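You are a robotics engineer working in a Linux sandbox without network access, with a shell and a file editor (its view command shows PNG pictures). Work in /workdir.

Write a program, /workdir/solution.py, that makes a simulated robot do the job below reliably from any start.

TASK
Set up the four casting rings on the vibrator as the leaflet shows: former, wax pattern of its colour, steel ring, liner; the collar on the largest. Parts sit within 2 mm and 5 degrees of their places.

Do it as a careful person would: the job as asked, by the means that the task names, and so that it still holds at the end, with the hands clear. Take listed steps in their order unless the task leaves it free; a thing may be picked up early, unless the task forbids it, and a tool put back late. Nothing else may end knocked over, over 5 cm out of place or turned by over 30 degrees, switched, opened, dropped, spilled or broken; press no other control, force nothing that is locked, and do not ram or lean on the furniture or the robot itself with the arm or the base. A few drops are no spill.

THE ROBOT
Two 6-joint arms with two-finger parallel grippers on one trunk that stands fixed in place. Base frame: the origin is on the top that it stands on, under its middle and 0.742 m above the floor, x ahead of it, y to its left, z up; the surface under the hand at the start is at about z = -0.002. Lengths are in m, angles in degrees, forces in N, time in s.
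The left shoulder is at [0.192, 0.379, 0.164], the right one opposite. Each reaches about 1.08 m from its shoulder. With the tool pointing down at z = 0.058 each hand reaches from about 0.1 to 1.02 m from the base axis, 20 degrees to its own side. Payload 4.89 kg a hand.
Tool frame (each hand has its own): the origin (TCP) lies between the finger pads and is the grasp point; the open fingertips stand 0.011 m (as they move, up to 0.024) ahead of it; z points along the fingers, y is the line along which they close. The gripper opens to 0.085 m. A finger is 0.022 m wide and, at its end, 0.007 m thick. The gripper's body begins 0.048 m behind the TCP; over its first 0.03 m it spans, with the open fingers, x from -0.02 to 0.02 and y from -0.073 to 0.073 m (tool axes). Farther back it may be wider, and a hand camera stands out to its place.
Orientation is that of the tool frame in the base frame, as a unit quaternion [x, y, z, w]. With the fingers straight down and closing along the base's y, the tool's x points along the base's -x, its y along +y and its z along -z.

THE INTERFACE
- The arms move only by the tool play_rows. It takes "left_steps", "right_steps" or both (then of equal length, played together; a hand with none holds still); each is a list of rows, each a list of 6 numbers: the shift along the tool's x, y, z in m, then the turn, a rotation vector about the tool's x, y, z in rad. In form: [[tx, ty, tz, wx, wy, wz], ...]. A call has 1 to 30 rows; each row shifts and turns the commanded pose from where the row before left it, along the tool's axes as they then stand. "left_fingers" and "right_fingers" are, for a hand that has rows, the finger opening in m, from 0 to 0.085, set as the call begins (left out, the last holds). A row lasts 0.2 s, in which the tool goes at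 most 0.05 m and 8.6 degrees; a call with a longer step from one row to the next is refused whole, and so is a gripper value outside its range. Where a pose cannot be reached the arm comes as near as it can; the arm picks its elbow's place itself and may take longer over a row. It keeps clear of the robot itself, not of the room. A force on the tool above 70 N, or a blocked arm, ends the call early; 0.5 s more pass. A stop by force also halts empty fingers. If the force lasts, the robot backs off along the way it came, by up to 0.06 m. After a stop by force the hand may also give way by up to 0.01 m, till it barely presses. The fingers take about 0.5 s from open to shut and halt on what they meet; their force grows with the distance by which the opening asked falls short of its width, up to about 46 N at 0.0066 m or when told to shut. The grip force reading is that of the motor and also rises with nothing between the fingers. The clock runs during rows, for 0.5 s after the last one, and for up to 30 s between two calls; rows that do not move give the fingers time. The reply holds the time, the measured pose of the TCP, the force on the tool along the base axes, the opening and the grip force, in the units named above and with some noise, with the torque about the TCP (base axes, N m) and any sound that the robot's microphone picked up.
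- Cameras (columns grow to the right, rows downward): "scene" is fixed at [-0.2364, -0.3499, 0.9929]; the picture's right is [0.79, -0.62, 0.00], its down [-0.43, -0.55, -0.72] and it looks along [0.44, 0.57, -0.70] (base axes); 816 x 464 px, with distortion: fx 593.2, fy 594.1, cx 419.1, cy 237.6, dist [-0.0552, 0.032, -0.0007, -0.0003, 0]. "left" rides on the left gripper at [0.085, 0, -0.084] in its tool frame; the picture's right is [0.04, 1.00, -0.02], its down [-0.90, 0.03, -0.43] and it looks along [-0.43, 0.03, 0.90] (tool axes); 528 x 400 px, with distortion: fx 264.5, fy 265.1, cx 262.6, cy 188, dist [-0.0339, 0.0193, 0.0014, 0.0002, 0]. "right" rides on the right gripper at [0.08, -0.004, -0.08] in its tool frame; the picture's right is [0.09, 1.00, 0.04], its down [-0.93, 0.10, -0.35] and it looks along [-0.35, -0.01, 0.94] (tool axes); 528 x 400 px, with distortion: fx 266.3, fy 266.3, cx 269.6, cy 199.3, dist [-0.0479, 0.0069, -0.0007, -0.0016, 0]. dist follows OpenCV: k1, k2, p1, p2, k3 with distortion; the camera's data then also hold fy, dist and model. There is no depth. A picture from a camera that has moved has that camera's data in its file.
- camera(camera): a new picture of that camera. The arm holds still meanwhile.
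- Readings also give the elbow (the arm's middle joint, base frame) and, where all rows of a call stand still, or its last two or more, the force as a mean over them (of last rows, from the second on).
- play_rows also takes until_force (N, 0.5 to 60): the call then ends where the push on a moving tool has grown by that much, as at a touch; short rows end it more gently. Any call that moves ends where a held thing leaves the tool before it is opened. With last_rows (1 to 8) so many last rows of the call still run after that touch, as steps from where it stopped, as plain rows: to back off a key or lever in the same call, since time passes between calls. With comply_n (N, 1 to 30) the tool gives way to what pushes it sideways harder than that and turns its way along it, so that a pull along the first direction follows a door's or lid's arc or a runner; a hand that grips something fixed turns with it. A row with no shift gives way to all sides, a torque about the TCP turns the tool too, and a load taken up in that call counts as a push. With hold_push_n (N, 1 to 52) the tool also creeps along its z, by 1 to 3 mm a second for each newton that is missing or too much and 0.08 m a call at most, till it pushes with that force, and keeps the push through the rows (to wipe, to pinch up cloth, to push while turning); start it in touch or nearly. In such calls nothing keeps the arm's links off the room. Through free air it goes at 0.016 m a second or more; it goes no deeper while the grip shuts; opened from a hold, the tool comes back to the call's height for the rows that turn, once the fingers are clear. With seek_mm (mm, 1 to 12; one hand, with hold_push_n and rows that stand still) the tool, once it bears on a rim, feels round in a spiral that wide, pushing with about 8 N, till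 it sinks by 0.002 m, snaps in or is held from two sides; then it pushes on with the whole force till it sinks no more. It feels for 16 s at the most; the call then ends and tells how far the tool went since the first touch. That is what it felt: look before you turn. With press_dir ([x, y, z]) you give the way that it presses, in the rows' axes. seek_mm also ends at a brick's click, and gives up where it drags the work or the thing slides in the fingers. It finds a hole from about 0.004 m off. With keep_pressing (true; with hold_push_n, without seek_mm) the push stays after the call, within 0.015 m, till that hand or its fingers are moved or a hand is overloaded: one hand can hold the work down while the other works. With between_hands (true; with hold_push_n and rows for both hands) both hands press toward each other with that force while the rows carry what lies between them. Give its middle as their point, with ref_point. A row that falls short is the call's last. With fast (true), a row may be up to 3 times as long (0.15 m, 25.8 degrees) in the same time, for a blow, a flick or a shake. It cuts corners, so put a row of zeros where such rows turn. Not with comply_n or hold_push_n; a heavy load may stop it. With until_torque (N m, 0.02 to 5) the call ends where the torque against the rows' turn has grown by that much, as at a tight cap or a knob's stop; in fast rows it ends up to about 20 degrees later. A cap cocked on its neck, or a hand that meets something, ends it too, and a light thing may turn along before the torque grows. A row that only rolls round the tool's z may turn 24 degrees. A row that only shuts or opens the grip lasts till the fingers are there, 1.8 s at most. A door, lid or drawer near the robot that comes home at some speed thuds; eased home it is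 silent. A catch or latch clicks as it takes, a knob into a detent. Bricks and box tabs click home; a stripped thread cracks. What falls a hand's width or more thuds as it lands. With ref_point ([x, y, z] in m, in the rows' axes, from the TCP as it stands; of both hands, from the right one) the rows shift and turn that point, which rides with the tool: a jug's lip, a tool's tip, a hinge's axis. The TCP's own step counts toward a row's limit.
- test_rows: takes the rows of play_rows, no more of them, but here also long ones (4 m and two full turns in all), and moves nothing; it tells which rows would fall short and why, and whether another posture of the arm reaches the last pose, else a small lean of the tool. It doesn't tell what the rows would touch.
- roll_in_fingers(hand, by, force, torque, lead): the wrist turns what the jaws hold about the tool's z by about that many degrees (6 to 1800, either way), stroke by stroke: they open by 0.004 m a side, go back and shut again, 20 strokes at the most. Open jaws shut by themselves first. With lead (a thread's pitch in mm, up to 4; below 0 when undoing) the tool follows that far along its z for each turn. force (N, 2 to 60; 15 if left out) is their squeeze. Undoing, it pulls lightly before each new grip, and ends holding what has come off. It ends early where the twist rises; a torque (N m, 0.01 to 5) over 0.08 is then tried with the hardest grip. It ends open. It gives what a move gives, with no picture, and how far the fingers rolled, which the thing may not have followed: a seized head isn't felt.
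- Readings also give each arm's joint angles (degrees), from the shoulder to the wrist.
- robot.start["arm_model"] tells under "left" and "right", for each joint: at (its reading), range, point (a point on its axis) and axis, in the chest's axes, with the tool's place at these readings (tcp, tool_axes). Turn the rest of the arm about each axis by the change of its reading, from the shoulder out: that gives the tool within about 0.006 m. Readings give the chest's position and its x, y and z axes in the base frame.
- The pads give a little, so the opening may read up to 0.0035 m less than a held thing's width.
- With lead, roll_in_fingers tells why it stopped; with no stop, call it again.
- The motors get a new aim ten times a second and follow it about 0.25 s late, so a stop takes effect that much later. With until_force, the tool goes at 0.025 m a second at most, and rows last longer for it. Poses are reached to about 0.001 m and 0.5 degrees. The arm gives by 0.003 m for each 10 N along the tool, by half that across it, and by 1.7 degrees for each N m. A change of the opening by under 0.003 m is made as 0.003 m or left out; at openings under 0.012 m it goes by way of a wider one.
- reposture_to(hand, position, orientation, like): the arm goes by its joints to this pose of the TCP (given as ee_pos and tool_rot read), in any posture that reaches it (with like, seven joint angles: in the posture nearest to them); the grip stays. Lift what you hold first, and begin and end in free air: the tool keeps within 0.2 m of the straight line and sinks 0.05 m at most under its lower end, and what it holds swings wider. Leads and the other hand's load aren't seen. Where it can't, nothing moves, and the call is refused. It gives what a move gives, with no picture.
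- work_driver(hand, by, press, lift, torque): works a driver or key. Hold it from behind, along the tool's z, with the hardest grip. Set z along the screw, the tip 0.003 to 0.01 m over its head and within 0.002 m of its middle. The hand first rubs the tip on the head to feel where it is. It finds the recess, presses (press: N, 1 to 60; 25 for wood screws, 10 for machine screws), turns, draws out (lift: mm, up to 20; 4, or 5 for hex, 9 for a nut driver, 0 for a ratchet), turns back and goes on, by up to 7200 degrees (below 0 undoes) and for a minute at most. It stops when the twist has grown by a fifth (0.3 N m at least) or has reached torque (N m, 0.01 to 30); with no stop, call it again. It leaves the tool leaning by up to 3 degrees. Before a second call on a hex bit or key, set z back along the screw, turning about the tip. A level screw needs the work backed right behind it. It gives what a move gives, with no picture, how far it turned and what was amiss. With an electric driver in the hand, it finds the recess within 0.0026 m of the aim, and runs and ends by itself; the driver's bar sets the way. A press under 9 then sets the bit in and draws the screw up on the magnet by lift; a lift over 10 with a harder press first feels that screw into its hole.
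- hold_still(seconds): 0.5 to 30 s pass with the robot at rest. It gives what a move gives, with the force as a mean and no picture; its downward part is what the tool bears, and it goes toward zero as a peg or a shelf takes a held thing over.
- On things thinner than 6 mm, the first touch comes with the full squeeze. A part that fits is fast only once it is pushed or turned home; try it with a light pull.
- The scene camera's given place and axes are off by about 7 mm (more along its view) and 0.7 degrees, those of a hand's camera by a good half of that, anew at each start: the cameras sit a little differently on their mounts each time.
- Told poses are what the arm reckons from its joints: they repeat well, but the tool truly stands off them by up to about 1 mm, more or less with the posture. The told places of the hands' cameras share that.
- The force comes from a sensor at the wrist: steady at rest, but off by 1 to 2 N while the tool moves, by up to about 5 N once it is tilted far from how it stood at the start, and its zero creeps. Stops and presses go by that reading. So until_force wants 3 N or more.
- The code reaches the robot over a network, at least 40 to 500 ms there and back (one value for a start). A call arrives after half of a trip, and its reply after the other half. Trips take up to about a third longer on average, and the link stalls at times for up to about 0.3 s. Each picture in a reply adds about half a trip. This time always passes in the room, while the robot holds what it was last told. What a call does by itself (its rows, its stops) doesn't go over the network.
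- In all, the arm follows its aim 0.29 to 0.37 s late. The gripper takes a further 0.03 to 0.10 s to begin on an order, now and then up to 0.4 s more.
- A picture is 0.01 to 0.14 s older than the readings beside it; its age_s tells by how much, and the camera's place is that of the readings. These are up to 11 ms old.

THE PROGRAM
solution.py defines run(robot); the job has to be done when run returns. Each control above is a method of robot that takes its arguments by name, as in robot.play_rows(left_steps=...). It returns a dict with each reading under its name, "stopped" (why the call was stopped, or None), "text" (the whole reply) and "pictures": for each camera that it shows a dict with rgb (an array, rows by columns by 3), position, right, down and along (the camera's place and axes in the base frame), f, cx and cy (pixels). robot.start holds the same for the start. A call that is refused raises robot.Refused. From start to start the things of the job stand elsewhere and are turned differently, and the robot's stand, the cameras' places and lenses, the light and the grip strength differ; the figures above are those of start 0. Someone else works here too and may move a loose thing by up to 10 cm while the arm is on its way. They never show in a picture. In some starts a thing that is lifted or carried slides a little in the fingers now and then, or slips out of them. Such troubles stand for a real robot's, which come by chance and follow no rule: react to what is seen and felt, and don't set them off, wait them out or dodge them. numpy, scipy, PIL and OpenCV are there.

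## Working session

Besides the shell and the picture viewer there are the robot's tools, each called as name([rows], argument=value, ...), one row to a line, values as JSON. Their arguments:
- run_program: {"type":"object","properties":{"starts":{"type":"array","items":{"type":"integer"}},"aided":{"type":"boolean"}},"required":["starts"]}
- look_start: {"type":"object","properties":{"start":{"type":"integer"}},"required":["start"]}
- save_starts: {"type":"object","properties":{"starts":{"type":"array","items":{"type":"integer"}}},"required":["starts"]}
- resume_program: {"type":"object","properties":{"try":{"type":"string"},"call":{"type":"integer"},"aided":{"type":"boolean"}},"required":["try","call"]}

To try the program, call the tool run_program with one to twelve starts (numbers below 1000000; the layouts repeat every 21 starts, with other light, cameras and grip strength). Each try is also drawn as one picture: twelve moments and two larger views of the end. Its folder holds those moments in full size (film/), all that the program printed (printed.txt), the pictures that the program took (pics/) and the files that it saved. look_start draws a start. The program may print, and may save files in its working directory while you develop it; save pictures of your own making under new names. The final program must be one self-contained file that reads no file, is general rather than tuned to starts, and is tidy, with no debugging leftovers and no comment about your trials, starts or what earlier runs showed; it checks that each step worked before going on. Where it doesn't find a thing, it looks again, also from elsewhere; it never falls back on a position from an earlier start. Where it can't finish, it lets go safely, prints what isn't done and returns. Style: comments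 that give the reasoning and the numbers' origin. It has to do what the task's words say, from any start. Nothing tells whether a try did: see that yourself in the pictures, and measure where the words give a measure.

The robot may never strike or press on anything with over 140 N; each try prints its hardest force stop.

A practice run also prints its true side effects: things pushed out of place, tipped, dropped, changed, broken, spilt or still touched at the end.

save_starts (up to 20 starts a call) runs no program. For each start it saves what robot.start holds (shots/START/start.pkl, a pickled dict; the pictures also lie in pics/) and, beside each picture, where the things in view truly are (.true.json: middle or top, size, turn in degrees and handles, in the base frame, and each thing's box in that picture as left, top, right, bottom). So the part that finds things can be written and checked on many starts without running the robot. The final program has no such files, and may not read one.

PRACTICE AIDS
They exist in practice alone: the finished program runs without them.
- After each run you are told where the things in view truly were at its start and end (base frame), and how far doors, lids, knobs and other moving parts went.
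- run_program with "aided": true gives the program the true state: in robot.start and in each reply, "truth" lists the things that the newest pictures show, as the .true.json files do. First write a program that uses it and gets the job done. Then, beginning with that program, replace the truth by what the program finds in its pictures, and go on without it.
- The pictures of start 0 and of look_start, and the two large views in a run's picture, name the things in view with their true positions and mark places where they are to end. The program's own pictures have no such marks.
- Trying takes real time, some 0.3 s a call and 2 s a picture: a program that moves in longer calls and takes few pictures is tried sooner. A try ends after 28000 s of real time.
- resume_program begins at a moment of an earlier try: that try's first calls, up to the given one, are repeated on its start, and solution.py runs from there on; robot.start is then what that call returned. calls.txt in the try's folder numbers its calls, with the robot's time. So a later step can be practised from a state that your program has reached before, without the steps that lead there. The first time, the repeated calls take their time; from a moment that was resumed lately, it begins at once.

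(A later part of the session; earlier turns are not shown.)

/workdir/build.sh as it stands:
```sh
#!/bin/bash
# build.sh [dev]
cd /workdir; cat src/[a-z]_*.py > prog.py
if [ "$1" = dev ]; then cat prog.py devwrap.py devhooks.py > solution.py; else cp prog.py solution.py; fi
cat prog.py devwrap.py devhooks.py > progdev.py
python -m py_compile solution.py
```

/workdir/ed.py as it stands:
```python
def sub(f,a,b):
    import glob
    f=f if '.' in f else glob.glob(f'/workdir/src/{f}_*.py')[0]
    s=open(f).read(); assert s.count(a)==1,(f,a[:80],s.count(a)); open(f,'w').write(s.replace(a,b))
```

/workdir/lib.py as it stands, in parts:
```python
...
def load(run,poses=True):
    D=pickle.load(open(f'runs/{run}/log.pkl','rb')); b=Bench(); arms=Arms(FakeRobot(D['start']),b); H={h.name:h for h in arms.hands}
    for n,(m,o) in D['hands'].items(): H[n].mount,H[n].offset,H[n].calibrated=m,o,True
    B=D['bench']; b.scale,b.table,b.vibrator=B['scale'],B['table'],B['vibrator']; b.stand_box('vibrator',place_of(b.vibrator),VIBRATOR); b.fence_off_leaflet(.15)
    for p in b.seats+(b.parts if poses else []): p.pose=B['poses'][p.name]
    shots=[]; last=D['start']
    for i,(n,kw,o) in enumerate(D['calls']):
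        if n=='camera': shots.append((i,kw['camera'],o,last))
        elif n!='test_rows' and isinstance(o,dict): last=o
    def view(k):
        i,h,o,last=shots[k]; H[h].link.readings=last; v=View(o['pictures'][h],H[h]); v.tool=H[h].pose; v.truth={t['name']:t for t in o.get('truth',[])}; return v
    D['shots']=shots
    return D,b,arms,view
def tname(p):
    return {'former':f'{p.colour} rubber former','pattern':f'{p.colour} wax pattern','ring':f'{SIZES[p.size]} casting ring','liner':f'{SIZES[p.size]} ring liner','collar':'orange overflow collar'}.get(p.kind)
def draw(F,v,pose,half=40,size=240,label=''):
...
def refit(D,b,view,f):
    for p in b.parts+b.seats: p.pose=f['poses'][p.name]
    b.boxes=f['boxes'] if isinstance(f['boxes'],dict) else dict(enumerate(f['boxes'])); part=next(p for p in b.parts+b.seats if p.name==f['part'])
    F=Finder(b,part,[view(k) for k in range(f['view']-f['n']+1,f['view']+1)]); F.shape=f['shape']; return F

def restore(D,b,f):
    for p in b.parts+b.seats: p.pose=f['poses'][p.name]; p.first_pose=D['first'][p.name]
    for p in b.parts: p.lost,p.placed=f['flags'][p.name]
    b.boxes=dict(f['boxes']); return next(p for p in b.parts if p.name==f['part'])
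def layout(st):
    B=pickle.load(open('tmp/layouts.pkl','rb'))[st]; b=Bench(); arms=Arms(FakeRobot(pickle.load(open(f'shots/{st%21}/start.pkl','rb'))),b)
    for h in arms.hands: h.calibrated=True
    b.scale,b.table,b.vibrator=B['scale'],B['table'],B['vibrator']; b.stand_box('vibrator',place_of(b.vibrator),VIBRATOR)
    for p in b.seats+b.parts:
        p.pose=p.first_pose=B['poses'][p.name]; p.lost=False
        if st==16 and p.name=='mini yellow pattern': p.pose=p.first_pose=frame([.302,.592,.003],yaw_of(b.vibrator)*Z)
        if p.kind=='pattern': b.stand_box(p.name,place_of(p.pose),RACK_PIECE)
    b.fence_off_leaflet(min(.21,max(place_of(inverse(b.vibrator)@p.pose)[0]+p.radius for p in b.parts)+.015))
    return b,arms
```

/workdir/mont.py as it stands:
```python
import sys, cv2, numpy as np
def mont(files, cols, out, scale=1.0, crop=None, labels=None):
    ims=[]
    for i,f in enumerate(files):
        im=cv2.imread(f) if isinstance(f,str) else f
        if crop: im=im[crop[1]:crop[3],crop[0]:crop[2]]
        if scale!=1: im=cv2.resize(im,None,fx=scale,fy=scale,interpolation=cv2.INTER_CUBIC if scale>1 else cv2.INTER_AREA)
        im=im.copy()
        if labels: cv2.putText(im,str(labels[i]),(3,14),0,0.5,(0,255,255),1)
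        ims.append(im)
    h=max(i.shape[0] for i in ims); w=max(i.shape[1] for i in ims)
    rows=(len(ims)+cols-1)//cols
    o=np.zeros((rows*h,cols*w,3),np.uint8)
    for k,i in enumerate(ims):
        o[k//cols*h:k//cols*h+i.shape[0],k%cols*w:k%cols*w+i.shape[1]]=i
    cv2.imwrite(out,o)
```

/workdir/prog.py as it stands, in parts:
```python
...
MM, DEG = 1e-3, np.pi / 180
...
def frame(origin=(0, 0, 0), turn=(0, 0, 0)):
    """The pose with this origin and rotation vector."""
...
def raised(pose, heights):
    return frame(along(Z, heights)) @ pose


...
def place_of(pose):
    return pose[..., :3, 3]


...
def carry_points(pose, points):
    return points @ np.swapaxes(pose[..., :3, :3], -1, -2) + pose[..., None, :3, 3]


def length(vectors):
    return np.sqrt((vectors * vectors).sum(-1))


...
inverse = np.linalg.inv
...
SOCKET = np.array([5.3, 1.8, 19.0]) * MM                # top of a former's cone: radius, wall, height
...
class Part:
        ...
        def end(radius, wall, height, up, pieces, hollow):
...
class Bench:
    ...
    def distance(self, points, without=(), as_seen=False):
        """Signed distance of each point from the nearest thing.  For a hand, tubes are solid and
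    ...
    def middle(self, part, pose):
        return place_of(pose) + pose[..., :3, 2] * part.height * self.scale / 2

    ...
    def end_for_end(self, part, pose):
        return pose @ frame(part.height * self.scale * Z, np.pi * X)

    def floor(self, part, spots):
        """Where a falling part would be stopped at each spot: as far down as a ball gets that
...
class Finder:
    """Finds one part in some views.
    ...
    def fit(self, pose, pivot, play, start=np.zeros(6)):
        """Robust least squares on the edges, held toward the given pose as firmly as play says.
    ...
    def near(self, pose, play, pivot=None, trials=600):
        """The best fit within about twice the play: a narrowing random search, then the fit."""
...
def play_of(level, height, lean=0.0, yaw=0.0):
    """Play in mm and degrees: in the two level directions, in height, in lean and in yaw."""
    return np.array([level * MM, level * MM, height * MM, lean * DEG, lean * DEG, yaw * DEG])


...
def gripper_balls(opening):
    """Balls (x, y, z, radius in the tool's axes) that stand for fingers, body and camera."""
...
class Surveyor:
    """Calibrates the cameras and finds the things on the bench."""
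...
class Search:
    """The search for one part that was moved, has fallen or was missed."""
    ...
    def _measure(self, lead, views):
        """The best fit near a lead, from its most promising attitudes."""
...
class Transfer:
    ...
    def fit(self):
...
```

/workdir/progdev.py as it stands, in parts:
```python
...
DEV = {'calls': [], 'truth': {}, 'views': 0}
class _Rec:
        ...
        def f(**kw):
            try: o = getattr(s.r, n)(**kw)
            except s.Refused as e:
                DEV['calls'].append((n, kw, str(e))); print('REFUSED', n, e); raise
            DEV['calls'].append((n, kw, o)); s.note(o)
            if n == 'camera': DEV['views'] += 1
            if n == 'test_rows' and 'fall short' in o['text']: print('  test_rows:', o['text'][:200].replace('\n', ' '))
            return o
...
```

View /workdir/tmp/m.png

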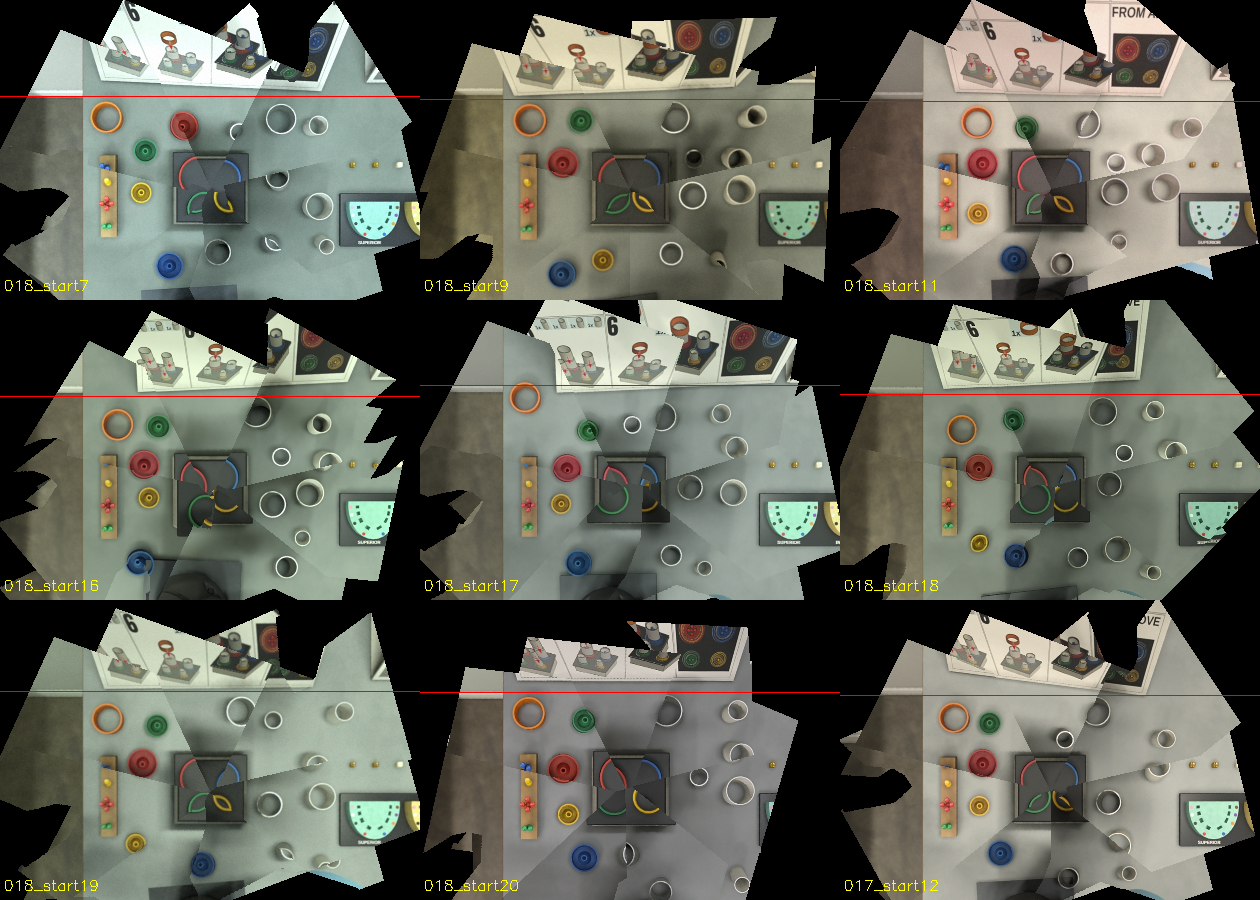

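```bash
cd /workdir && export OMP_NUM_THREADS=1 && python - <<'E'
from ed import sub
sub('b','''    def fence_off_leaflet(self, behind):
        """Keep out of a slab that leans back from so far behind the vibrator's middle, and out of
        the walls."""
''','''    def behind(self, points):
        """How far points lie beyond the vibrator's middle, toward the leaflet."""
        return (points - place_of(self.vibrator)) @ self.vibrator[:3, 0]

    def fence_off_leaflet(self):
        """Keep out of the walls, and of a slab that leans back from just behind the farthest part."""
        reached = [self.behind(self.middle(part, pose)) + part.radius for part in self.parts
                   for pose in (part.pose, part.first_pose) if pose is not None]
        behind = np.clip(max(reached, default=0) + 0.015, *LEAFLET_FOOT)
''')
sub('b','''LEAFLET_DEPTH = 0.18 ''','''LEAFLET_FOOT = (0.12, 0.21)                             # least and most from the vibrator's middle
LEAFLET_DEPTH = 0.18 ''')
sub('f','bench.fence_off_leaflet(0.12)','bench.fence_off_leaflet()')
sub('f','''        # The leaflet stands just behind the farthest part.
        farthest = max((place_of(inverse(bench.vibrator) @ part.pose)[0] + part.radius
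                        for part in bench.parts if not part.lost), default=0.1)
        bench.fence_off_leaflet(min(farthest + 0.015, 0.21))
''','''        bench.fence_off_leaflet()
''')
sub('f','''                    part.pose, part.lost = best.pose, False
''','''                    part.pose, part.lost = best.pose, False
                    bench.fence_off_leaflet()
''')
sub('f','''        spots = bench.floor(part, spots)
''','''        # The leaflet is left out, since it has pictures of the parts on it.
        spots = bench.floor(part, spots[bench.behind(spots) < LEAFLET_FOOT[1]])
''')
# chamfered foot
sub('b','''        def end(radius, wall, height, up, pieces, hollow):''','''        def end(radius, wall, height, up, pieces, bevel=0.0):''')
sub('b','''np.where(facing[..., None], wall * out, 3 * MM * up * Z)''','''np.where(facing[..., None], wall * out + bevel * Z, 3 * MM * up * Z)''')
sub('b','''step, facing & hollow, facing''','''step, facing, facing''')
sub('b','''        pieces = [end(self.radius, self.wall, self.height, 1, count, True),
                  end(self.radius, self.wall, self.chamfer, -1, count, self.kind != "former")]''','''        pieces = [end(self.radius, self.wall, self.height, 1, count),
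                  end(self.radius, self.chamfer or self.wall, self.chamfer, -1, count, self.chamfer)]''')
sub('b','end(*SOCKET, 1, count // 4, True)','end(*SOCKET, 1, count // 4)')
E
bash build.sh dev; grep -n "green former" runs/018_start18/out.txt | cut -c1-150; tail -32 runs/018_start18/out.txt | cut -c1-150
cat > t31.py <<'E'
from lib import *
ims=[]
for run,k in [a.split(':') for a in sys.argv[1:]]:
    D,b,arms,view=load(run); f=D['measures'][int(k)]; part=restore(D,b,f); DEV['bench']=b
    vs=[view(i) for i in range(f['view']-f['n'],f['view'])]
    s=Search(Surveyor(arms),part)._measure(f['lead'],vs); F=Finder(b,part,vs)
    for v in vs[:3]: ims.append(draw(F,v,s.pose,half=55,size=230,label=f"{k} {Finder(b,part,[v]).near(s.pose,play_of(.3,.3)).match:.2f}"))
    while len(ims)%3: ims.append(0*ims[0])
mont(ims,6,'tmp/m.png')
E
python t31.py 018_start18:1 018_start18:2
```

```text
11:== small green former left w 42.7 tilt 0 pinch 0 lean 0->0 yaw -21->-21 call 135 t 211.1
19:The small green former: it slipped out of the fingers.
24:  SEARCH#0 small green former True placed False [474. 384.   8.] 179  T[474. 384.   5.] tilt 180 age 0 cpu 8
25:== small green former left w 42.7 tilt 145 pinch 0 lean 179->90 yaw 119->-52 call 232 t 348.2
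27:The small green former: it is not where it was seen.
29:The small green former: stopped in row 12 (left hand): the arm was blocked (hand on something outside); the commanded pose is now the measured one.
153:  SEARCH#4 small green former True placed False [474. 384.   8.] 179  T[474. 384.   5.] tilt 180 age 0 cpu 4
154:== small green former left w 42.7 tilt 145 pinch 0 lean 179->90 yaw 120->-60 call 828 t 1175.4
161:The small green former: stopped in row 11 (left hand): the arm was blocked (hand on something outside); the commanded pose is now the measured one
228:The small green former: stopped in row 17 (right hand): the arm was blocked (forearm on something outside); the commanded pose is now the measured
234:Not in place: small green former, small green pattern, small steel ring, small white liner.
  see  v227 liner m 0.97 [-0.1 -0.6  0. ][ 0.  0. -0.] T[ 0.5 -0.3 -0.2] tilt 0 yaw -29.0
  see  v228 liner m 0.96 [0.1 0.1 0. ][ 0.  0. -0.] T[ 0.4 -0.4 -0.2] tilt 0 yaw -29.0
  close under 2.00 read -0.1 F 15.7
  held v229 liner m 1.00 [ 0.  -0.1  0. ][-0.1  0.4  0. ] T[-0.3 -0.2 -0.6] tilt 0 yaw -29.0
  see  v229 ring m 0.89 [-0.7  0.  -0. ][ 0.  0. -0.] T[ 0.2  0.1 -0.1] tilt 180 yaw -72.0
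  insert True #0 height 13.0 mouth 42.0 stops []
  see  v231 liner m 0.76 [-0.2 -0.4  0.1][ 0.1 -0.3 -0. ] T[ 0.5 -0.5 -0.2] tilt 0 yaw -28.0
  see  v231 liner m 0.71 [-4.3  1.5  1.6][ 3.   5.9 -0. ] T[ 2.6 -1.5 -1.6] tilt 0 yaw -28.0
== medium white liner right w 36.8 tilt 0 pinch 0 lean 0->0 yaw 69->69 call 1198 t 1701.1
  see  v232 liner m 0.99 [ 0.1 -0.3  0. ][ 0.  0. -0.] T[-0.4 -0.  -0.2] tilt 0 yaw 20.0
  see  v233 liner m 0.89 [-0.2  0.2  0. ][ 0.  0. -0.] T[-0.2 -0.2 -0.2] tilt 0 yaw 20.0
  close under 2.00 read -0.1 F 12.7
  held v234 liner m 0.99 [-0.1  0.2 -0.1][-0.   0.4  0. ] T[ 0.8 -0.1 -0. ] tilt 0 yaw 20.0
  see  v234 ring m 0.90 [-0.1 -0.4 -0. ][ 0.  0. -0.] T[ 0.1 -0.1 -0.1] tilt 0 yaw 9.0
  insert True #0 height 13.2 mouth 47.6 stops []
  see  v236 liner m 0.78 [0.6 0.5 0.2][-0.3  0.  -0. ] T[-0.5 -0.7 -0.3] tilt 0 yaw 20.0
  see  v236 liner m 0.52 [3.4 0.8 3. ][ 2.1 -1.7  0. ] T[-2.7 -0.1 -3. ] tilt 0 yaw 20.0
  see  v239 collar m 0.94 [-0.5 -0.   0.4][-0.3  0.2 -0. ]
  see  v239 liner m 0.82 [1.  0.1 0.3][-0.3 -0.8 -0. ] T[-0.6 -0.3 -0.3] tilt 0 yaw 20.0
  see  v239 liner m 0.49 [ 1.  -0.4  0.5][ 0.1  0.4 -0. ] T[-0.9 -0.5 -0.6] tilt 0 yaw -28.0
  see  v239 liner m 0.41 [ 1.3 -2.1 -0.6][-1.8  0.2  0. ] T[-1.2  0.5  0.5] tilt 0 yaw -28.0
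  REVIEW lost: []
  measure#15 v245 m 0.48 [280. 184.  18.] lean 92
  measure#16 v248 m 0.28 [318. 397.  54.] lean 17
The small green former: stopped in row 17 (right hand): the arm was blocked (forearm on something outside); the commanded pose is now the measured one
  see  v259 collar m 0.92 [-0.5 -0.1  0.7][-0.1  0.2 -0. ]
  see  v259 liner m 0.80 [1.2 0.2 0.4][-0. -1. -0.] T[-0.7 -0.3 -0.5] tilt 0 yaw 20.0
  see  v259 liner m 0.58 [ 0.  -0.2  0.1][ 0.2  0.1 -0. ] T[ 0.2 -0.6 -0.2] tilt 0 yaw -28.0
  see  v259 liner m 0.63 [-0.5 -0.3 -0.1][ 0.1  0.9 -0. ] T[ 0.4 -0.6  0. ] tilt 0 yaw -28.0
  REVIEW lost: []
Not in place: small green former, small green pattern, small steel ring, small white liner.
real 1946 cpu 267 calls 1331 views 260Traceback (most recent call last):
  File "/workdir/t31.py", line 4, in <module>
    D,b,arms,view=load(run); f=D['measures'][int(k)]; part=restore(D,b,f); DEV['bench']=b
                  ~~~~^^^^^
  File "/workdir/lib.py", line 9, in load
    B=D['bench']; b.scale,b.table,b.vibrator=B['scale'],B['table'],B['vibrator']; b.stand_box('vibrator',place_of(b.vibrator),VIBRATOR); b.fence_off_leaflet(.15)
                                                                                                                                         ~~~~~~~~~~~~~~~~~~~^^^^^
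TypeError: Bench.fence_off_leaflet() takes 1 positional argument but 2 were given
```

```bash
cd /workdir && export OMP_NUM_THREADS=1 && python - <<'E'
from ed import sub
sub('lib.py',"; b.fence_off_leaflet(.15)","")
sub('lib.py',"    shots=[]; last","    for p in b.parts: p.first_pose=D.get('first',{}).get(p.name)\n    b.fence_off_leaflet()\n    shots=[]; last")
sub('lib.py',"b.fence_off_leaflet(min(.21,max(place_of(inverse(b.vibrator)@p.pose)[0]+p.radius for p in b.parts)+.015))","b.fence_off_leaflet()")
E
python t31.py 018_start18:1 018_start18:2 018_start18:15 018_start18:11
```

```text
  measure#0 v-1 m 0.52 [474. 384.   8.] lean 177
  measure#1 v-1 m 0.51 [474. 384.   8.] lean 177
  measure#2 v-1 m 0.50 [280. 184.  17.] lean 90
  measure#3 v-1 m 0.58 [452. 177.  11.] lean 90
```

View /workdir/tmp/m.png

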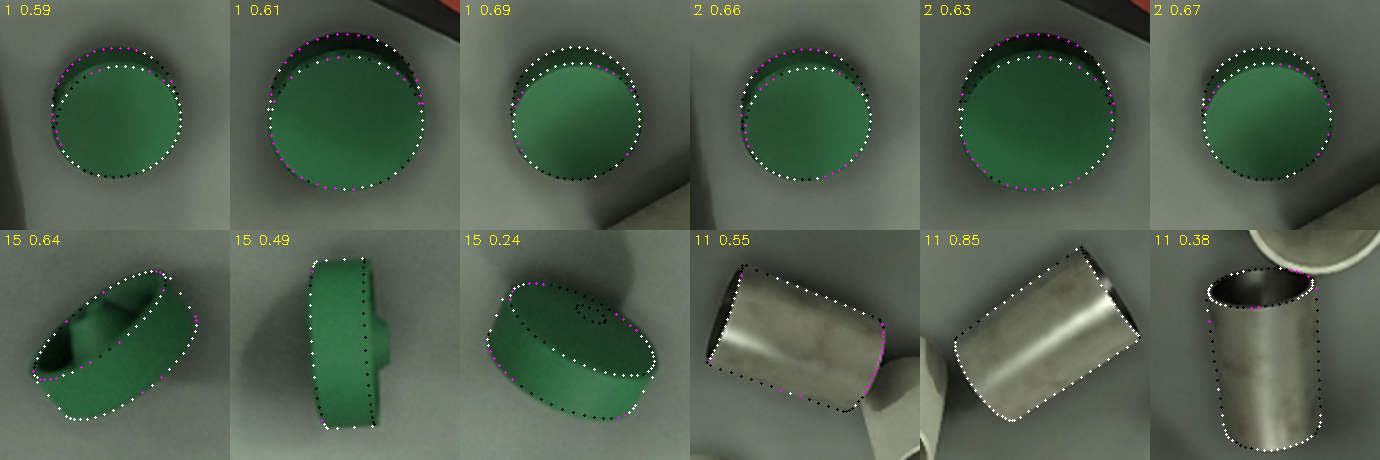

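```bash
cd /workdir && export OMP_NUM_THREADS=1 && cat > t32.py <<'E'
from lib import *
D,b,arms,view=load('018_start18'); f=D['measures'][15]; part=restore(D,b,f); DEV['bench']=b
vs=[view(i) for i in range(f['view']-f['n'],f['view'])]
print(vs[0].truth[tname(part)], b.scale, b.table)
F=Finder(b,part,vs); s=F.near(b.end_for_end(part,f['got']),play_of(2,1,3,3),trials=2000); print(s.match,b.middle(part,s.pose)*1000)
f2=D['measures'][1]; vs2=[view(i) for i in range(f2['view']-f2['n'],f2['view'])]; t=vs2[0].truth[tname(part)]; print(t)
G=Finder(b,part,vs2); g=G.near(frame([*t['centre'][:2],b.table+.019*b.scale],np.pi*X),play_of(.5,0)); print(g.match)
mont([draw(F,v,s.pose,half=50,size=430) for v in vs]+[draw(G,v,g.pose,half=50,size=430) for v in vs2],3,'tmp/m.png')
E
python t32.py
```

```text
{'name': 'green rubber former', 'centre': [0.279, 0.185, 0.017], 'size': [0.043, 0.043, 0.018], 'yaw': 30.0, 'tilt': 90, 'foot_top_z': [-0.011, 0.046]} 0.9342805069644714 -0.0038228368426535507
0.4022422294218202 [280.23 183.13  16.73]
{'name': 'green rubber former', 'centre': [0.474, 0.384, 0.005], 'size': [0.043, 0.043, 0.018], 'yaw': -80.0, 'tilt': 180, 'foot_top_z': [-0.004, 0.014]}
0.5537668570733615
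```

View /workdir/tmp/m.png

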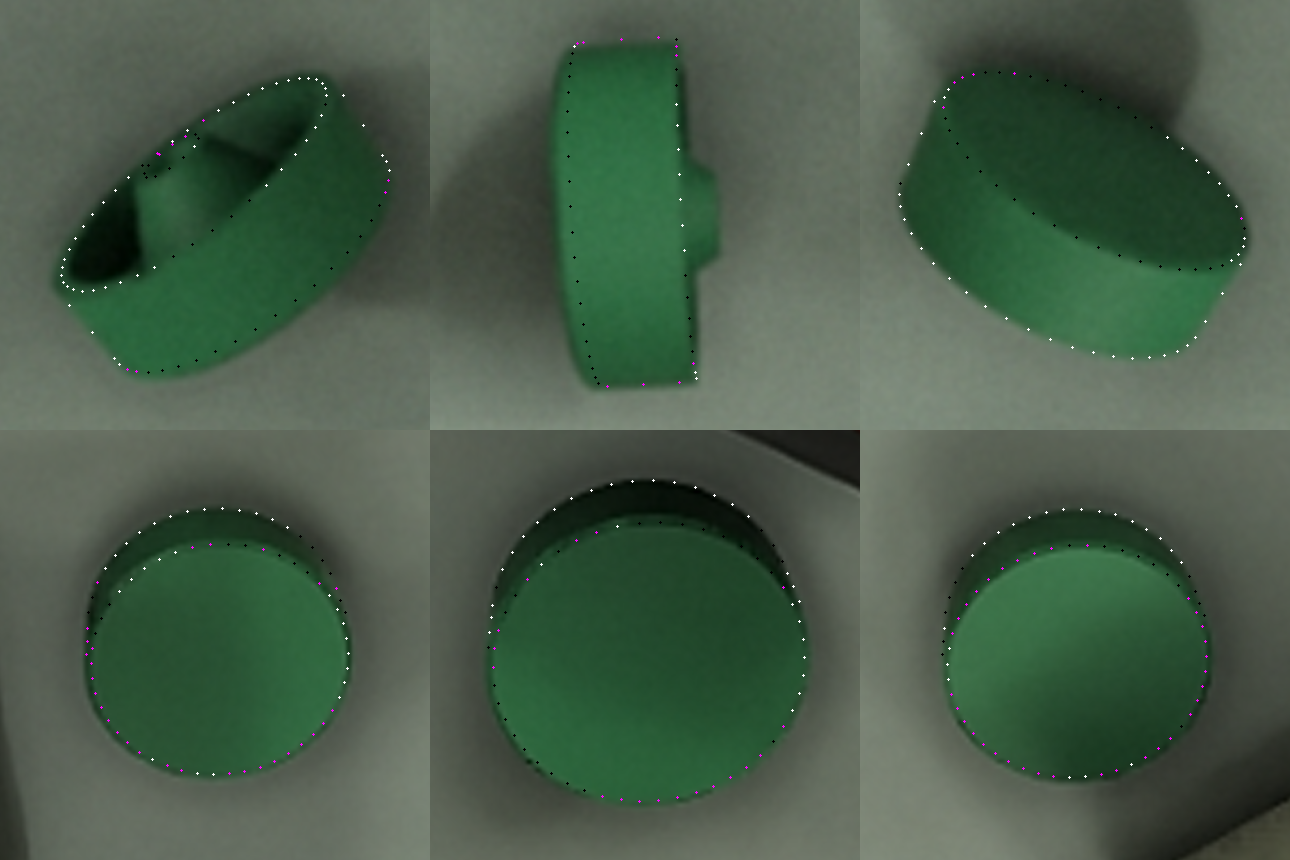

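```bash
cd /workdir && export OMP_NUM_THREADS=1 && python - <<'E'
from ed import sub
sub('b','''        def end(radius, wall, height, up, pieces, bevel=0.0):''','''        def end(radius, wall, height, up, pieces, hollow=True):''')
sub('b','''wall * out + bevel * Z, 3''','''wall * out, 3''')
sub('b','''step, facing, facing | ''','''step, facing & hollow, facing | ''')
sub('b','''end(self.radius, self.chamfer or self.wall, self.chamfer, -1, count, self.chamfer)]''','''end(self.radius - self.chamfer[0], self.wall, self.chamfer[1], -1, count, self.kind != "former")]''')
sub('b','''        self.chamfer = {"seat": 1.4, "former": 1.8}.get(kind, 0) * MM    # height of that at its foot
''','''        # A chamfer makes the edge of the foot show so far in and up.
        self.chamfer = np.array({"seat": (0, 1.4), "former": (0.6, 0.3)}.get(kind, (0, 0))) * MM
''')
E
bash build.sh dev; cat > t32.py <<'E'
from lib import *
D,b,arms,view=load('018_start18'); DEV['bench']=b
cases=[]
f=D['measures'][15]; vs=[view(i) for i in range(f['view']-f['n'],f['view'])]; part=restore(D,b,f)
cases.append((f,vs,b.end_for_end(part,f['got']))); cases.append((f,vs,f['got']))
f=D['measures'][1]; vs=[view(i) for i in range(f['view']-f['n'],f['view'])]
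cases.append((f,vs,f['got'])); cases.append((f,vs,b.end_for_end(part,f['got'])))
ups=[]
for run in ('018_start19','017_start12','017_start14'):
    D2,b2,a2,view2=load(run)
    fs=[f for f in D2['fits'] if 'former' in f['part'] and f['match']>.6 and f['pivot'] is None and f['got'][2,3]<.03]
    for f in fs: ups.append((D2,b2,f,refit(D2,b2,view2,f)))
for ch in ((0,1.8),(.6,.3),(.4,.3),(.8,0),(1,0),(.5,.6),(.3,.8),(.6,0)):
    out=[]
    for f,vs,pose in cases:
        part=restore(D,b,f); part.chamfer=np.array(ch)*MM; F=Finder(b,part,vs); s=F.near(pose,play_of(1.5,1,3,3),trials=800); s=F.fit(s.pose,s.pose,play_of(1,1,2,2)); out.append(s.match)
    m=[];d=[]
    for D2,b2,f,F in ups:
        for p in b2.parts+b2.seats: p.pose=f['poses'][p.name]
        F.part.chamfer=np.array(ch)*MM; s=F.fit(f['got'],f['got'],f['play']); m.append(s.match); d.append(length(place_of(s.pose)-place_of(f['got']))*1000)
    print(ch,np.array(out),'upright',np.mean(m).round(3),np.min(m).round(2),np.mean(d).round(2))
E
python t32.py
```

```text
(0, 1.8) [0.45 0.48 0.54 0.46] upright 0.944 0.82 0.0
(0.6, 0.3) [0.61 0.59 0.59 0.44] upright 0.931 0.83 0.01
(0.4, 0.3) [0.65 0.59 0.64 0.47] upright 0.949 0.87 0.01
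(0.8, 0) [0.56 0.59 0.59 0.45] upright 0.923 0.82 0.01
(1, 0) [0.55 0.59 0.56 0.44] upright 0.917 0.81 0.02
(0.5, 0.6) [0.62 0.58 0.63 0.45] upright 0.931 0.82 0.01
(0.3, 0.8) [0.62 0.56 0.62 0.46] upright 0.946 0.85 0.01
(0.6, 0) [0.59 0.58 0.58 0.46] upright 0.94 0.86 0.01
```

```bash
cd /workdir && export OMP_NUM_THREADS=1 && python - <<'E'
from ed import sub
sub('b','"former": (0.6, 0.3)','"former": (0.4, 0.3)')
E
bash build.sh dev; cat t11.py; grep -A6 "call 1247 \|call 1314 \|call 1354 " runs/018_start7/out.txt | cut -c1-140; python t11.py 018_start7 1255 1262;  python t11.py 018_start7 1322 1327; python t11.py 018_start7 1362 1367; echo; grep -B5 "did not close" runs/018_start17/out.txt | cut -c1-140;  grep -B7 "red former is not where" runs/018_start17/out.txt | cut -c1-140; grep -B7 "ring is not where" runs/018_start9/out.txt | cut -c1-140
```

```text
from lib import *
def trace(run,a,b):
    D=pickle.load(open(f'runs/{run}/log.pkl','rb')); last=None
    for i,(n,kw,o) in enumerate(D['calls'][:b]):
        if n!='play_rows': 
            if i>=a and n=='camera': print(i,n)
            continue
        h='left' if 'left_steps' in kw else 'right'
        if i>=a:
            R=Rotation.from_quat(last[h+'_tool_rot']).as_matrix(); rows=np.array(kw[h+'_steps']); c=R@rows[:,:3].sum(0)*1000
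            print(i,len(rows),'cmd',c.round(2),'got',((np.array(o[h+'_ee_pos'])-last[h+'_ee_pos'])*1000).round(1),'dt',round(o['time']-last['time'],1),'F',o[h+'_force'],'w',o[h+'_grip_width'],o[h+'_grasp_force'],kw.get(h+'_fingers') and round(kw[h+'_fingers'],4),(o['stopped'] or '')[11:50])
        last=o
if __name__=='__main__': trace(sys.argv[1],int(sys.argv[2]),int(sys.argv[3]))
== small white liner right w 32.5 tilt 45 pinch 0 lean 90->0 yaw -90->56 call 1247 t 1765.7
  see  v191 liner m 0.65 [-0.3 -0.3  0.6][ 1.1 -0.  -0.1] T[  0.6  -0.6 -21.7] tilt 90 yaw 268.0
  see  v192 liner m 0.99 [ 0.1 -0.  -0.2][-0.7  0.   0.1] T[  0.4  -0.6 -21.5] tilt 90 yaw 268.0
The small white liner: stopped in row 8 (right hand): the force on the tool changed by as much as was asked; the commanded pose now lies on 
  measure#9 v198 m 0.75 [429. 179.  16.] lean 90
  measure#10 v201 m 0.16 [289. 342.  86.] lean 64
  measure#11 v204 m 0.30 [294.  76.  17.] lean 85
--
== small white liner left w 32.5 tilt 45 pinch 0 lean 90->0 yaw 89->71 call 1314 t 1885.2
  see  v205 liner m 0.96 [ 0.1 -0.9  0.2][ 0.1  0.  -0.1] T[  0.2  -0.  -21.3] tilt 90 yaw 268.0
  see  v206 liner m 0.91 [-0.2 -0.1 -0.3][ 0.1 -0.   0.1] T[  0.4   0.1 -21. ] tilt 90 yaw 268.0
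The small white liner: stopped in row 8 (left hand): the force on the tool changed by as much as was asked; the commanded pose now lies on t
  measure#12 v212 m 0.81 [429. 179.  16.] lean 90
  SEARCH#9 small white liner True placed False [429. 179.  16.] 90  T[429. 178.  16.] tilt 90 age 0 cpu 5
== small white liner left w 32.5 tilt 45 pinch 0 lean 90->0 yaw 89->71 call 1354 t 1957.3
  see  v213 liner m 0.97 [-0.2 -0.5  0.4][ 0.3 -0.  -0.1] T[  0.3  -0.3 -21.2] tilt 90 yaw 268.0
  see  v214 liner m 0.87 [-0.1 -0.  -0. ][ 0.1 -0.  -0. ] T[  0.5  -0.3 -21.2] tilt 90 yaw 268.0
  close under 2.00 read -0.5 F 19.8
  held v215 liner m 0.93 [-0.1 -0.3  0. ][-0.7  0.3 -0. ] T[-0.8 -0.4 -1.5] tilt 2 yaw 263.0
  see  v215 ring m 0.91 [ 0.5 -0.1  0. ][0. 0. 0.] T[-0.1 -0.3  0.5] tilt 0 yaw -8.0
  insert True #0 height 19.1 mouth 47.2 stops []
1255 camera
1256 8 cmd [  0.07  -0.07 -36.27] got [  0.2  -0.1 -23.2] dt 2.6 F [1.4, -1.6, 0.5] w 0.0409 0.0 None row 8 (right hand): the force on the to
1257 3 cmd [-0. -0.  0.] got [0.  0.1 0.3] dt 1.5 F [1.3, -1.5, -0.1] w 0.0409 0.1 0.0405 
1258 8 cmd [-0.25 -0.06 35.  ] got [-0.1 -0.1 34.9] dt 2.4 F [1.0, -1.5, -0.9] w 0.0409 0.0 None 
1260 9 cmd [ 50.96 -12.74 117.65] got [ 54.3   2.6 118.2] dt 3.1 F [0.3, -0.9, -0.6] w 0.0848 0.1 0.085 
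1261 1 cmd [0. 0. 0.] got [0. 0. 0.] dt 1.1 F [0.3, -1.0, -0.8] w 0.0848 0.0 None 
1322 camera
1323 8 cmd [ -0.26  -0.15 -35.04] got [  0.1  -0.2 -24.5] dt 2.7 F [-1.4, 2.3, -1.9] w 0.0412 0.1 None row 8 (left hand): the force on the too
1324 3 cmd [ 0. -0.  0.] got [-0.6 -0.4  0. ] dt 1.4 F [-1.3, 2.5, -2.3] w 0.0412 0.1 0.0405 
1325 8 cmd [ 0.  0. 35.] got [-0.3  0.5 35.3] dt 2.5 F [-1.7, 2.7, -3.0] w 0.0412 0.1 None 
1362 7 cmd [ -0.03   0.3  -34.23] got [  0.    0.  -34.4] dt 2.7 F [-0.8, 2.6, -2.0] w 0.0409 0.0 None 
1363 3 cmd [-0. -0. -0.] got [0.  0.  0.1] dt 1.7 F [-0.7, 2.5, -2.1] w 0.0337 0.0 0.0338 
1364 3 cmd [-0. -0. -0.] got [0. 0. 0.] dt 1.4 F [-0.8, 2.6, -2.1] w 0.032 19.8 0.0305 
1365 5 cmd [ 0.03 -0.   15.  ] got [ 0.   0.1 14.6] dt 1.9 F [-1.7, 2.5, -3.1] w 0.032 19.5 None 

  see  v51 pattern m 0.76 [1.  0.2 0.7][0.3 0.2 0. ] T[-0.9  0.  -1.1] tilt 0 yaw -2.0
== small green pattern left w 17.8 tilt 8 pinch 0 lean 0->0 yaw 177->179 call 375 t 409.3
  see  v52 pattern m 0.68 [-0.3  0.   0. ][0.  0.  0.2] T[ 0.2  0.2 -0.6] tilt 0 yaw -2.0
  see  v53 pattern m 0.81 [-0.  -0.1  0. ][0.  0.  0.2] T[ 0.2  0.3 -0.6] tilt 0 yaw -2.0
  close under 0.85 read -1.0 F 0.0
The small green pattern: the jaws did not close on it.
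  see  v138 ring m 0.89 [0.2 0.6 0.1][ 0.3  0.  -0. ] T[-0.3  0.2  0.6] tilt 0 yaw -21.0
== large steel ring left w 47.7 tilt 0 pinch 0 lean 0->0 yaw 29->29 call 836 t 1035.6
  see  v139 ring m 0.93 [-0.3 -0.2  0. ][0. 0. 0.] T[ 0.3 -0.3 -0.2] tilt 0 yaw 32.0
  see  v140 ring m 0.92 [0.1 0.1 0. ][0. 0. 0.] T[ 0.2 -0.3 -0.2] tilt 0 yaw 32.0
  close under 2.50 read 0.4 F 20.5
  held v141 ring m 0.83 [-0.  -0.1  0. ][-0.2 -0.2  0. ] T[-0.7  0.2 -0.1] tilt 0 yaw 33.0
  see  v141 former m 0.33 [-3.3 -0.7  0. ][0. 0. 0.] T[3.5 1.1 0.1] tilt 0 yaw 5.0
The large steel ring: the large red former is not where it was seen.
  SEARCH#3 mini white liner True placed False [173. 236.   9.] 89  T[173. 236.   9.] tilt 90 age 0 cpu 5
== mini white liner right w 27.1 tilt 55 pinch 0 lean 89->0 yaw -42->52 call 759 t 1097.5
  see  v136 liner m 0.96 [ 0.4 -0.4  0.7][1.3 1.3 0. ] T[ -0.1   0.3 -15.1] tilt 90 yaw -43.0
  see  v137 liner m 0.99 [-0.   0.1 -0.1][-0.5 -0.5 -0. ] T[ -0.1   0.2 -15. ] tilt 90 yaw -43.0
  close under 2.00 read 0.1 F 17.9
  held v138 liner m 0.90 [ 0.  -0.1 -0.3][-1.1 -0.6  0. ] T[ 0.4 -0.3 -0.1] tilt 178 yaw 59.0
  see  v138 ring m 0.44 [0.  0.5 0. ][ 0.  0. -0.] T[-0.3 -0.3  0.8] tilt 0 yaw 2.0
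The mini white liner: the mini steel ring is not where it was seen.
```

```bash
cd /workdir && export OMP_NUM_THREADS=1 && python - <<'E'
from lib import *
D,b,arms,view=load('018_start7')
part=restore(D,b,D['searches'][8])
for i,dz in ((1256,-13),(1323,-10.5),(1362,0)):
    n,kw,o=D['calls'][i]; h=arms.hands[0 if 'left_steps' in kw else 1]; h.link.readings=o
    P=raised(h.pose,dz*MM); B=gripper_balls(.0409); g=b.distance(carry_points(P,B[:,:3]),[part])-B[:,3]; k=np.argsort(g)[:3]
    print(i,'tcp',place_of(P)*1000,'cam',place_of(P@h.camera)*1000,'gaps',g[k]*1000,B[k[0]]*1000,'camgap',g[-1]*1000,'body',g[-7:-1]*1000); print(o['text'][:330])
E
```

```text
1256 tcp [427.05 147.91  28.64] cam [419.56 148.01 144.14] gaps [4.79 5.06 6.69] [-10.5  -27.95  22.08   0.5 ] camgap 122.24430328273526 body [ 49.5   51.29  53.08  56.9   46.14 120.22]
time: 1783.7
left_ee_pos: [-0.3201, 0.6903, 0.3625]
left_tool_rot: [0.985, -0.174, 0.001, 0.001]
left_force: [-1.6, 1.9, -1.5]
left_wrist_torque: [-0.27, -0.23, -0.02]
left_grip_width: 0.0412
left_grasp_force: 0.1
left_joint angles: [-161.2, -6.0, 0.0, 93.4, 87.3, 90.1, -1.2]
left_elbow: [0.104, 0.4121, 0.5869]
right_ee_pos: [0.
1323 tcp [428.  147.8  29.6] cam [419.67  38.88  29.37] gaps [5.76 5.99 7.31] [10.5  27.95 22.08  0.5 ] camgap 18.549307743543814 body [54.77 53.31 51.54 59.49 94.37 52.74]
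time: 1903.3
left_ee_pos: [0.428, 0.1478, 0.0401]
left_tool_rot: [-0.649, 0.658, 0.256, 0.284]
left_force: [-1.4, 2.3, -1.9]
left_wrist_torque: [0.01, -0.24, -0.17]
left_grip_width: 0.0412
left_grasp_force: 0.1
left_joint angles: [37.4, 27.2, 0.0, 108.8, 106.7, 125.8, 136.3]
left_elbow: [0.2101, 0.296, 0.542]
right_ee_pos: [0.40
1362 tcp [427.9 147.7  29.3] cam [419.18  38.81  28.94] gaps [6.35 6.35 6.37] [ 10.5  -27.95  22.08   0.5 ] camgap 17.901802361679103 body [52.88 52.9  52.89 59.03 93.98 52.16]
time: 1969.5
left_ee_pos: [0.4279, 0.1477, 0.0293]
left_tool_rot: [-0.643, 0.663, 0.267, 0.275]
left_force: [-0.8, 2.6, -2.0]
left_wrist_torque: [-0.02, -0.18, -0.09]
left_grip_width: 0.0409
left_grasp_force: 0.0
left_joint angles: [37.2, 28.6, 0.0, 108.5, 106.9, 125.3, 135.1]
left_elbow: [0.2181, 0.2919, 0.5369]
right_ee_pos: [
```

```bash
cd /workdir && export OMP_NUM_THREADS=1 && cat > t33.py <<'E'
from lib import *
def moves(run,names=None):
    D=pickle.load(open(f'runs/{run}/log.pkl','rb')); last={}
    for i,(n,kw,o) in enumerate(D['calls']):
        if isinstance(o,dict):
            for t in o.get('truth') or []:
                if names and t['name'] not in names: continue
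                c=np.array(t['centre'])*1000; l=last.get(t['name'])
                if l is None or length(c-l[0])>2.5: print(t['name'],l and l[1],'->',i,c,t['tilt'])
                last[t['name']]=(c,i)
if __name__=='__main__': moves(sys.argv[1],sys.argv[2:])
E
python t33.py 018_start7 "medium ring liner"; grep -n "^== medium white" runs/018_start7/out.txt
```

```text
medium ring liner None -> 0 [360. 227.  23.] 0
medium ring liner 867 -> 868 [361. 131.  23.] 0
medium ring liner 1473 -> 1474 [356. 133.  38.] 0
medium ring liner 1475 -> 1476 [408. 307. 152.] 0
medium ring liner 1479 -> 1480 [388. 319. 150.] 0
medium ring liner 1480 -> 1481 [391. 319. 145.] 11
medium ring liner 1481 -> 1482 [389. 320. 132.] 0
medium ring liner 1482 -> 1483 [388. 319. 126.] 0
medium ring liner 1484 -> 1485 [388. 319.  99.] 0
medium ring liner 1485 -> 1486 [388. 319.  86.] 0
438:== medium white liner left w 38.8 tilt 0 pinch 0 lean 0->0 yaw 71->71 call 1429 t 2087.9
443:== medium white liner left w 38.8 tilt 0 pinch 0 lean 0->0 yaw -34->-34 call 1463 t 2141.2
```

```bash
cd /workdir && export OMP_NUM_THREADS=1 && cat > t34.py <<'E'
import re,glob,sys,collections,numpy as np
R=collections.defaultdict(list)
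for pat in sys.argv[1:]:
  for f in sorted(glob.glob(f'runs/{pat}*/out.txt')):
    for l in open(f):
        if l.startswith('=='): cur=l.split()
        if l.startswith('scale'): s=float(l.split()[1])
        if l.startswith('  close') and cur[3] in('pattern','collar'):
            w=l.split(); R[cur[2],round(float(cur[6])/s)].append(f"{w[2]}/{w[4]}/{w[6]}")
for k in sorted(R): print(k,' '.join(R[k]))
E
python t34.py 017 018; python - <<'E'
from lib import *
for f in sorted(glob.glob('runs/01[678]_*/log.pkl')):
    D=pickle.load(open(f,'rb')); last={}; prev=D['start']
    for i,(n,kw,o) in enumerate(D['calls']):
        if isinstance(o,dict):
            if 'left_ee_pos' in o: prev=o
            for t in o.get('truth') or []:
                c=np.array(t['centre']); l=last.get(t['name'])
                if l is not None and length(c-l[0])>.03 and abs(c[2]-l[0][2])<.015 and l[2]>.045 and l[3]==0 and min(length(np.array(prev[h+'_ee_pos'])-c) for h in('left','right'))>.045: print(f[5:16],t['name'],l[1],i,(l[0]*1000),(c*1000),t['tilt'],'hand',round(l[2]*1000))
                moved=(l[3] or length(c-l[0])>.01) if l else 0
                last[t['name']]=(c,i,min(length(np.array(prev[h+'_ee_pos'])-c) for h in('left','right')),moved)
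E
```

```text
('blue', 19) 0.46/0.2/2.8 0.20/0.3/1.8 0.46/0.2/3.9 0.46/0.3/2.3 0.59/0.2/2.7 0.46/0.3/2.0 0.59/0.3/4.3 0.20/0.2/2.8 0.46/0.1/3.9 0.46/0.3/3.7 0.59/0.1/3.9 0.46/0.2/2.0
('blue', 20) 0.07/0.2/3.7
('green', 19) 0.59/0.2/2.2 0.46/0.2/3.4 0.20/0.1/2.1 0.46/0.3/2.0 0.59/0.2/2.8 0.46/0.2/2.2 0.85/-1.0/0.0 0.20/0.3/2.1 0.20/0.3/2.7 0.20/0.0/2.0 0.20/0.4/4.0 0.20/0.2/1.8 0.59/0.0/3.8 0.46/0.0/3.1 0.46/0.2/1.9
('orange', 7) 1.50/-0.6/7.4 1.20/-0.3/7.0 1.80/-0.3/26.5 1.20/0.1/7.1 1.20/-0.3/6.4 1.20/-0.2/7.4 1.20/-0.6/6.7 1.20/0.2/9.0 1.20/0.2/7.7
('red', 21) 0.20/0.4/2.0 0.59/0.2/4.7 0.20/0.4/2.1 0.46/0.1/1.9 0.20/0.1/2.1 0.46/0.0/2.5 0.33/0.0/2.6 0.20/0.1/2.3 0.33/0.1/4.0 0.46/0.1/4.9 0.20/-0.0/2.7 0.20/0.1/3.5 0.20/0.5/2.1 0.20/0.4/3.0 0.20/0.4/3.1 0.33/0.1/2.5
('yellow', 11) 0.72/-0.3/3.4 0.59/-0.1/6.9 0.46/-0.1/5.9 0.20/0.1/2.8 0.72/-0.3/2.9 0.59/-0.2/2.0 0.85/-0.2/2.4 0.72/0.0/7.9 0.20/0.2/2.3 0.20/0.2/2.2 0.72/-0.4/4.5 0.59/-0.4/5.3 0.59/0.0/1.9 0.46/0.0/2.4
016_start11 small casting ring 886 887 [186. 367.  23.] [207. 456.  23.] 0 hand 100
016_start2/ gold crown 0 0 [368.  24.  -3.] [371.  69.  -3.] 0 hand 345
016_start2/ porcelain crown 0 1 [364. -22.  -3.] [360. -67.  -3.] 0 hand 349
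016_start5/ green rubber former 325 326 [494. 359.   2.] [452. 324.   4.] 5 hand 109
017_start11 small ring liner 598 599 [443. 127.  22.] [448. 182.  22.] 0 hand 100
017_start16 gold crown 0 9 [367.  68.  -4.] [364. 113.  -4.] 0 hand 296
017_start2/ gold crown 0 0 [368.  24.  -3.] [371.  69.  -3.] 0 hand 345
017_start2/ porcelain crown 0 1 [364. -22.  -3.] [360. -67.  -3.] 0 hand 349
017_start2/ yellow rubber former 105 106 [315. 503.   3.] [264. 475.   3.] 0 hand 106
018_start16 gold crown 0 9 [367.  68.  -4.] [364. 113.  -4.] 0 hand 296
018_start7/ gold crown 19 19 [382.  79.   4.] [379.  35.   4.] 0 hand 270
018_start7/ medium ring liner 867 868 [360. 227.  23.] [361. 131.  23.] 0 hand 92
018_start7/ porcelain crown 172 1206 [374. -56.   4.] [377. -12.   4.] 0 hand 448
```

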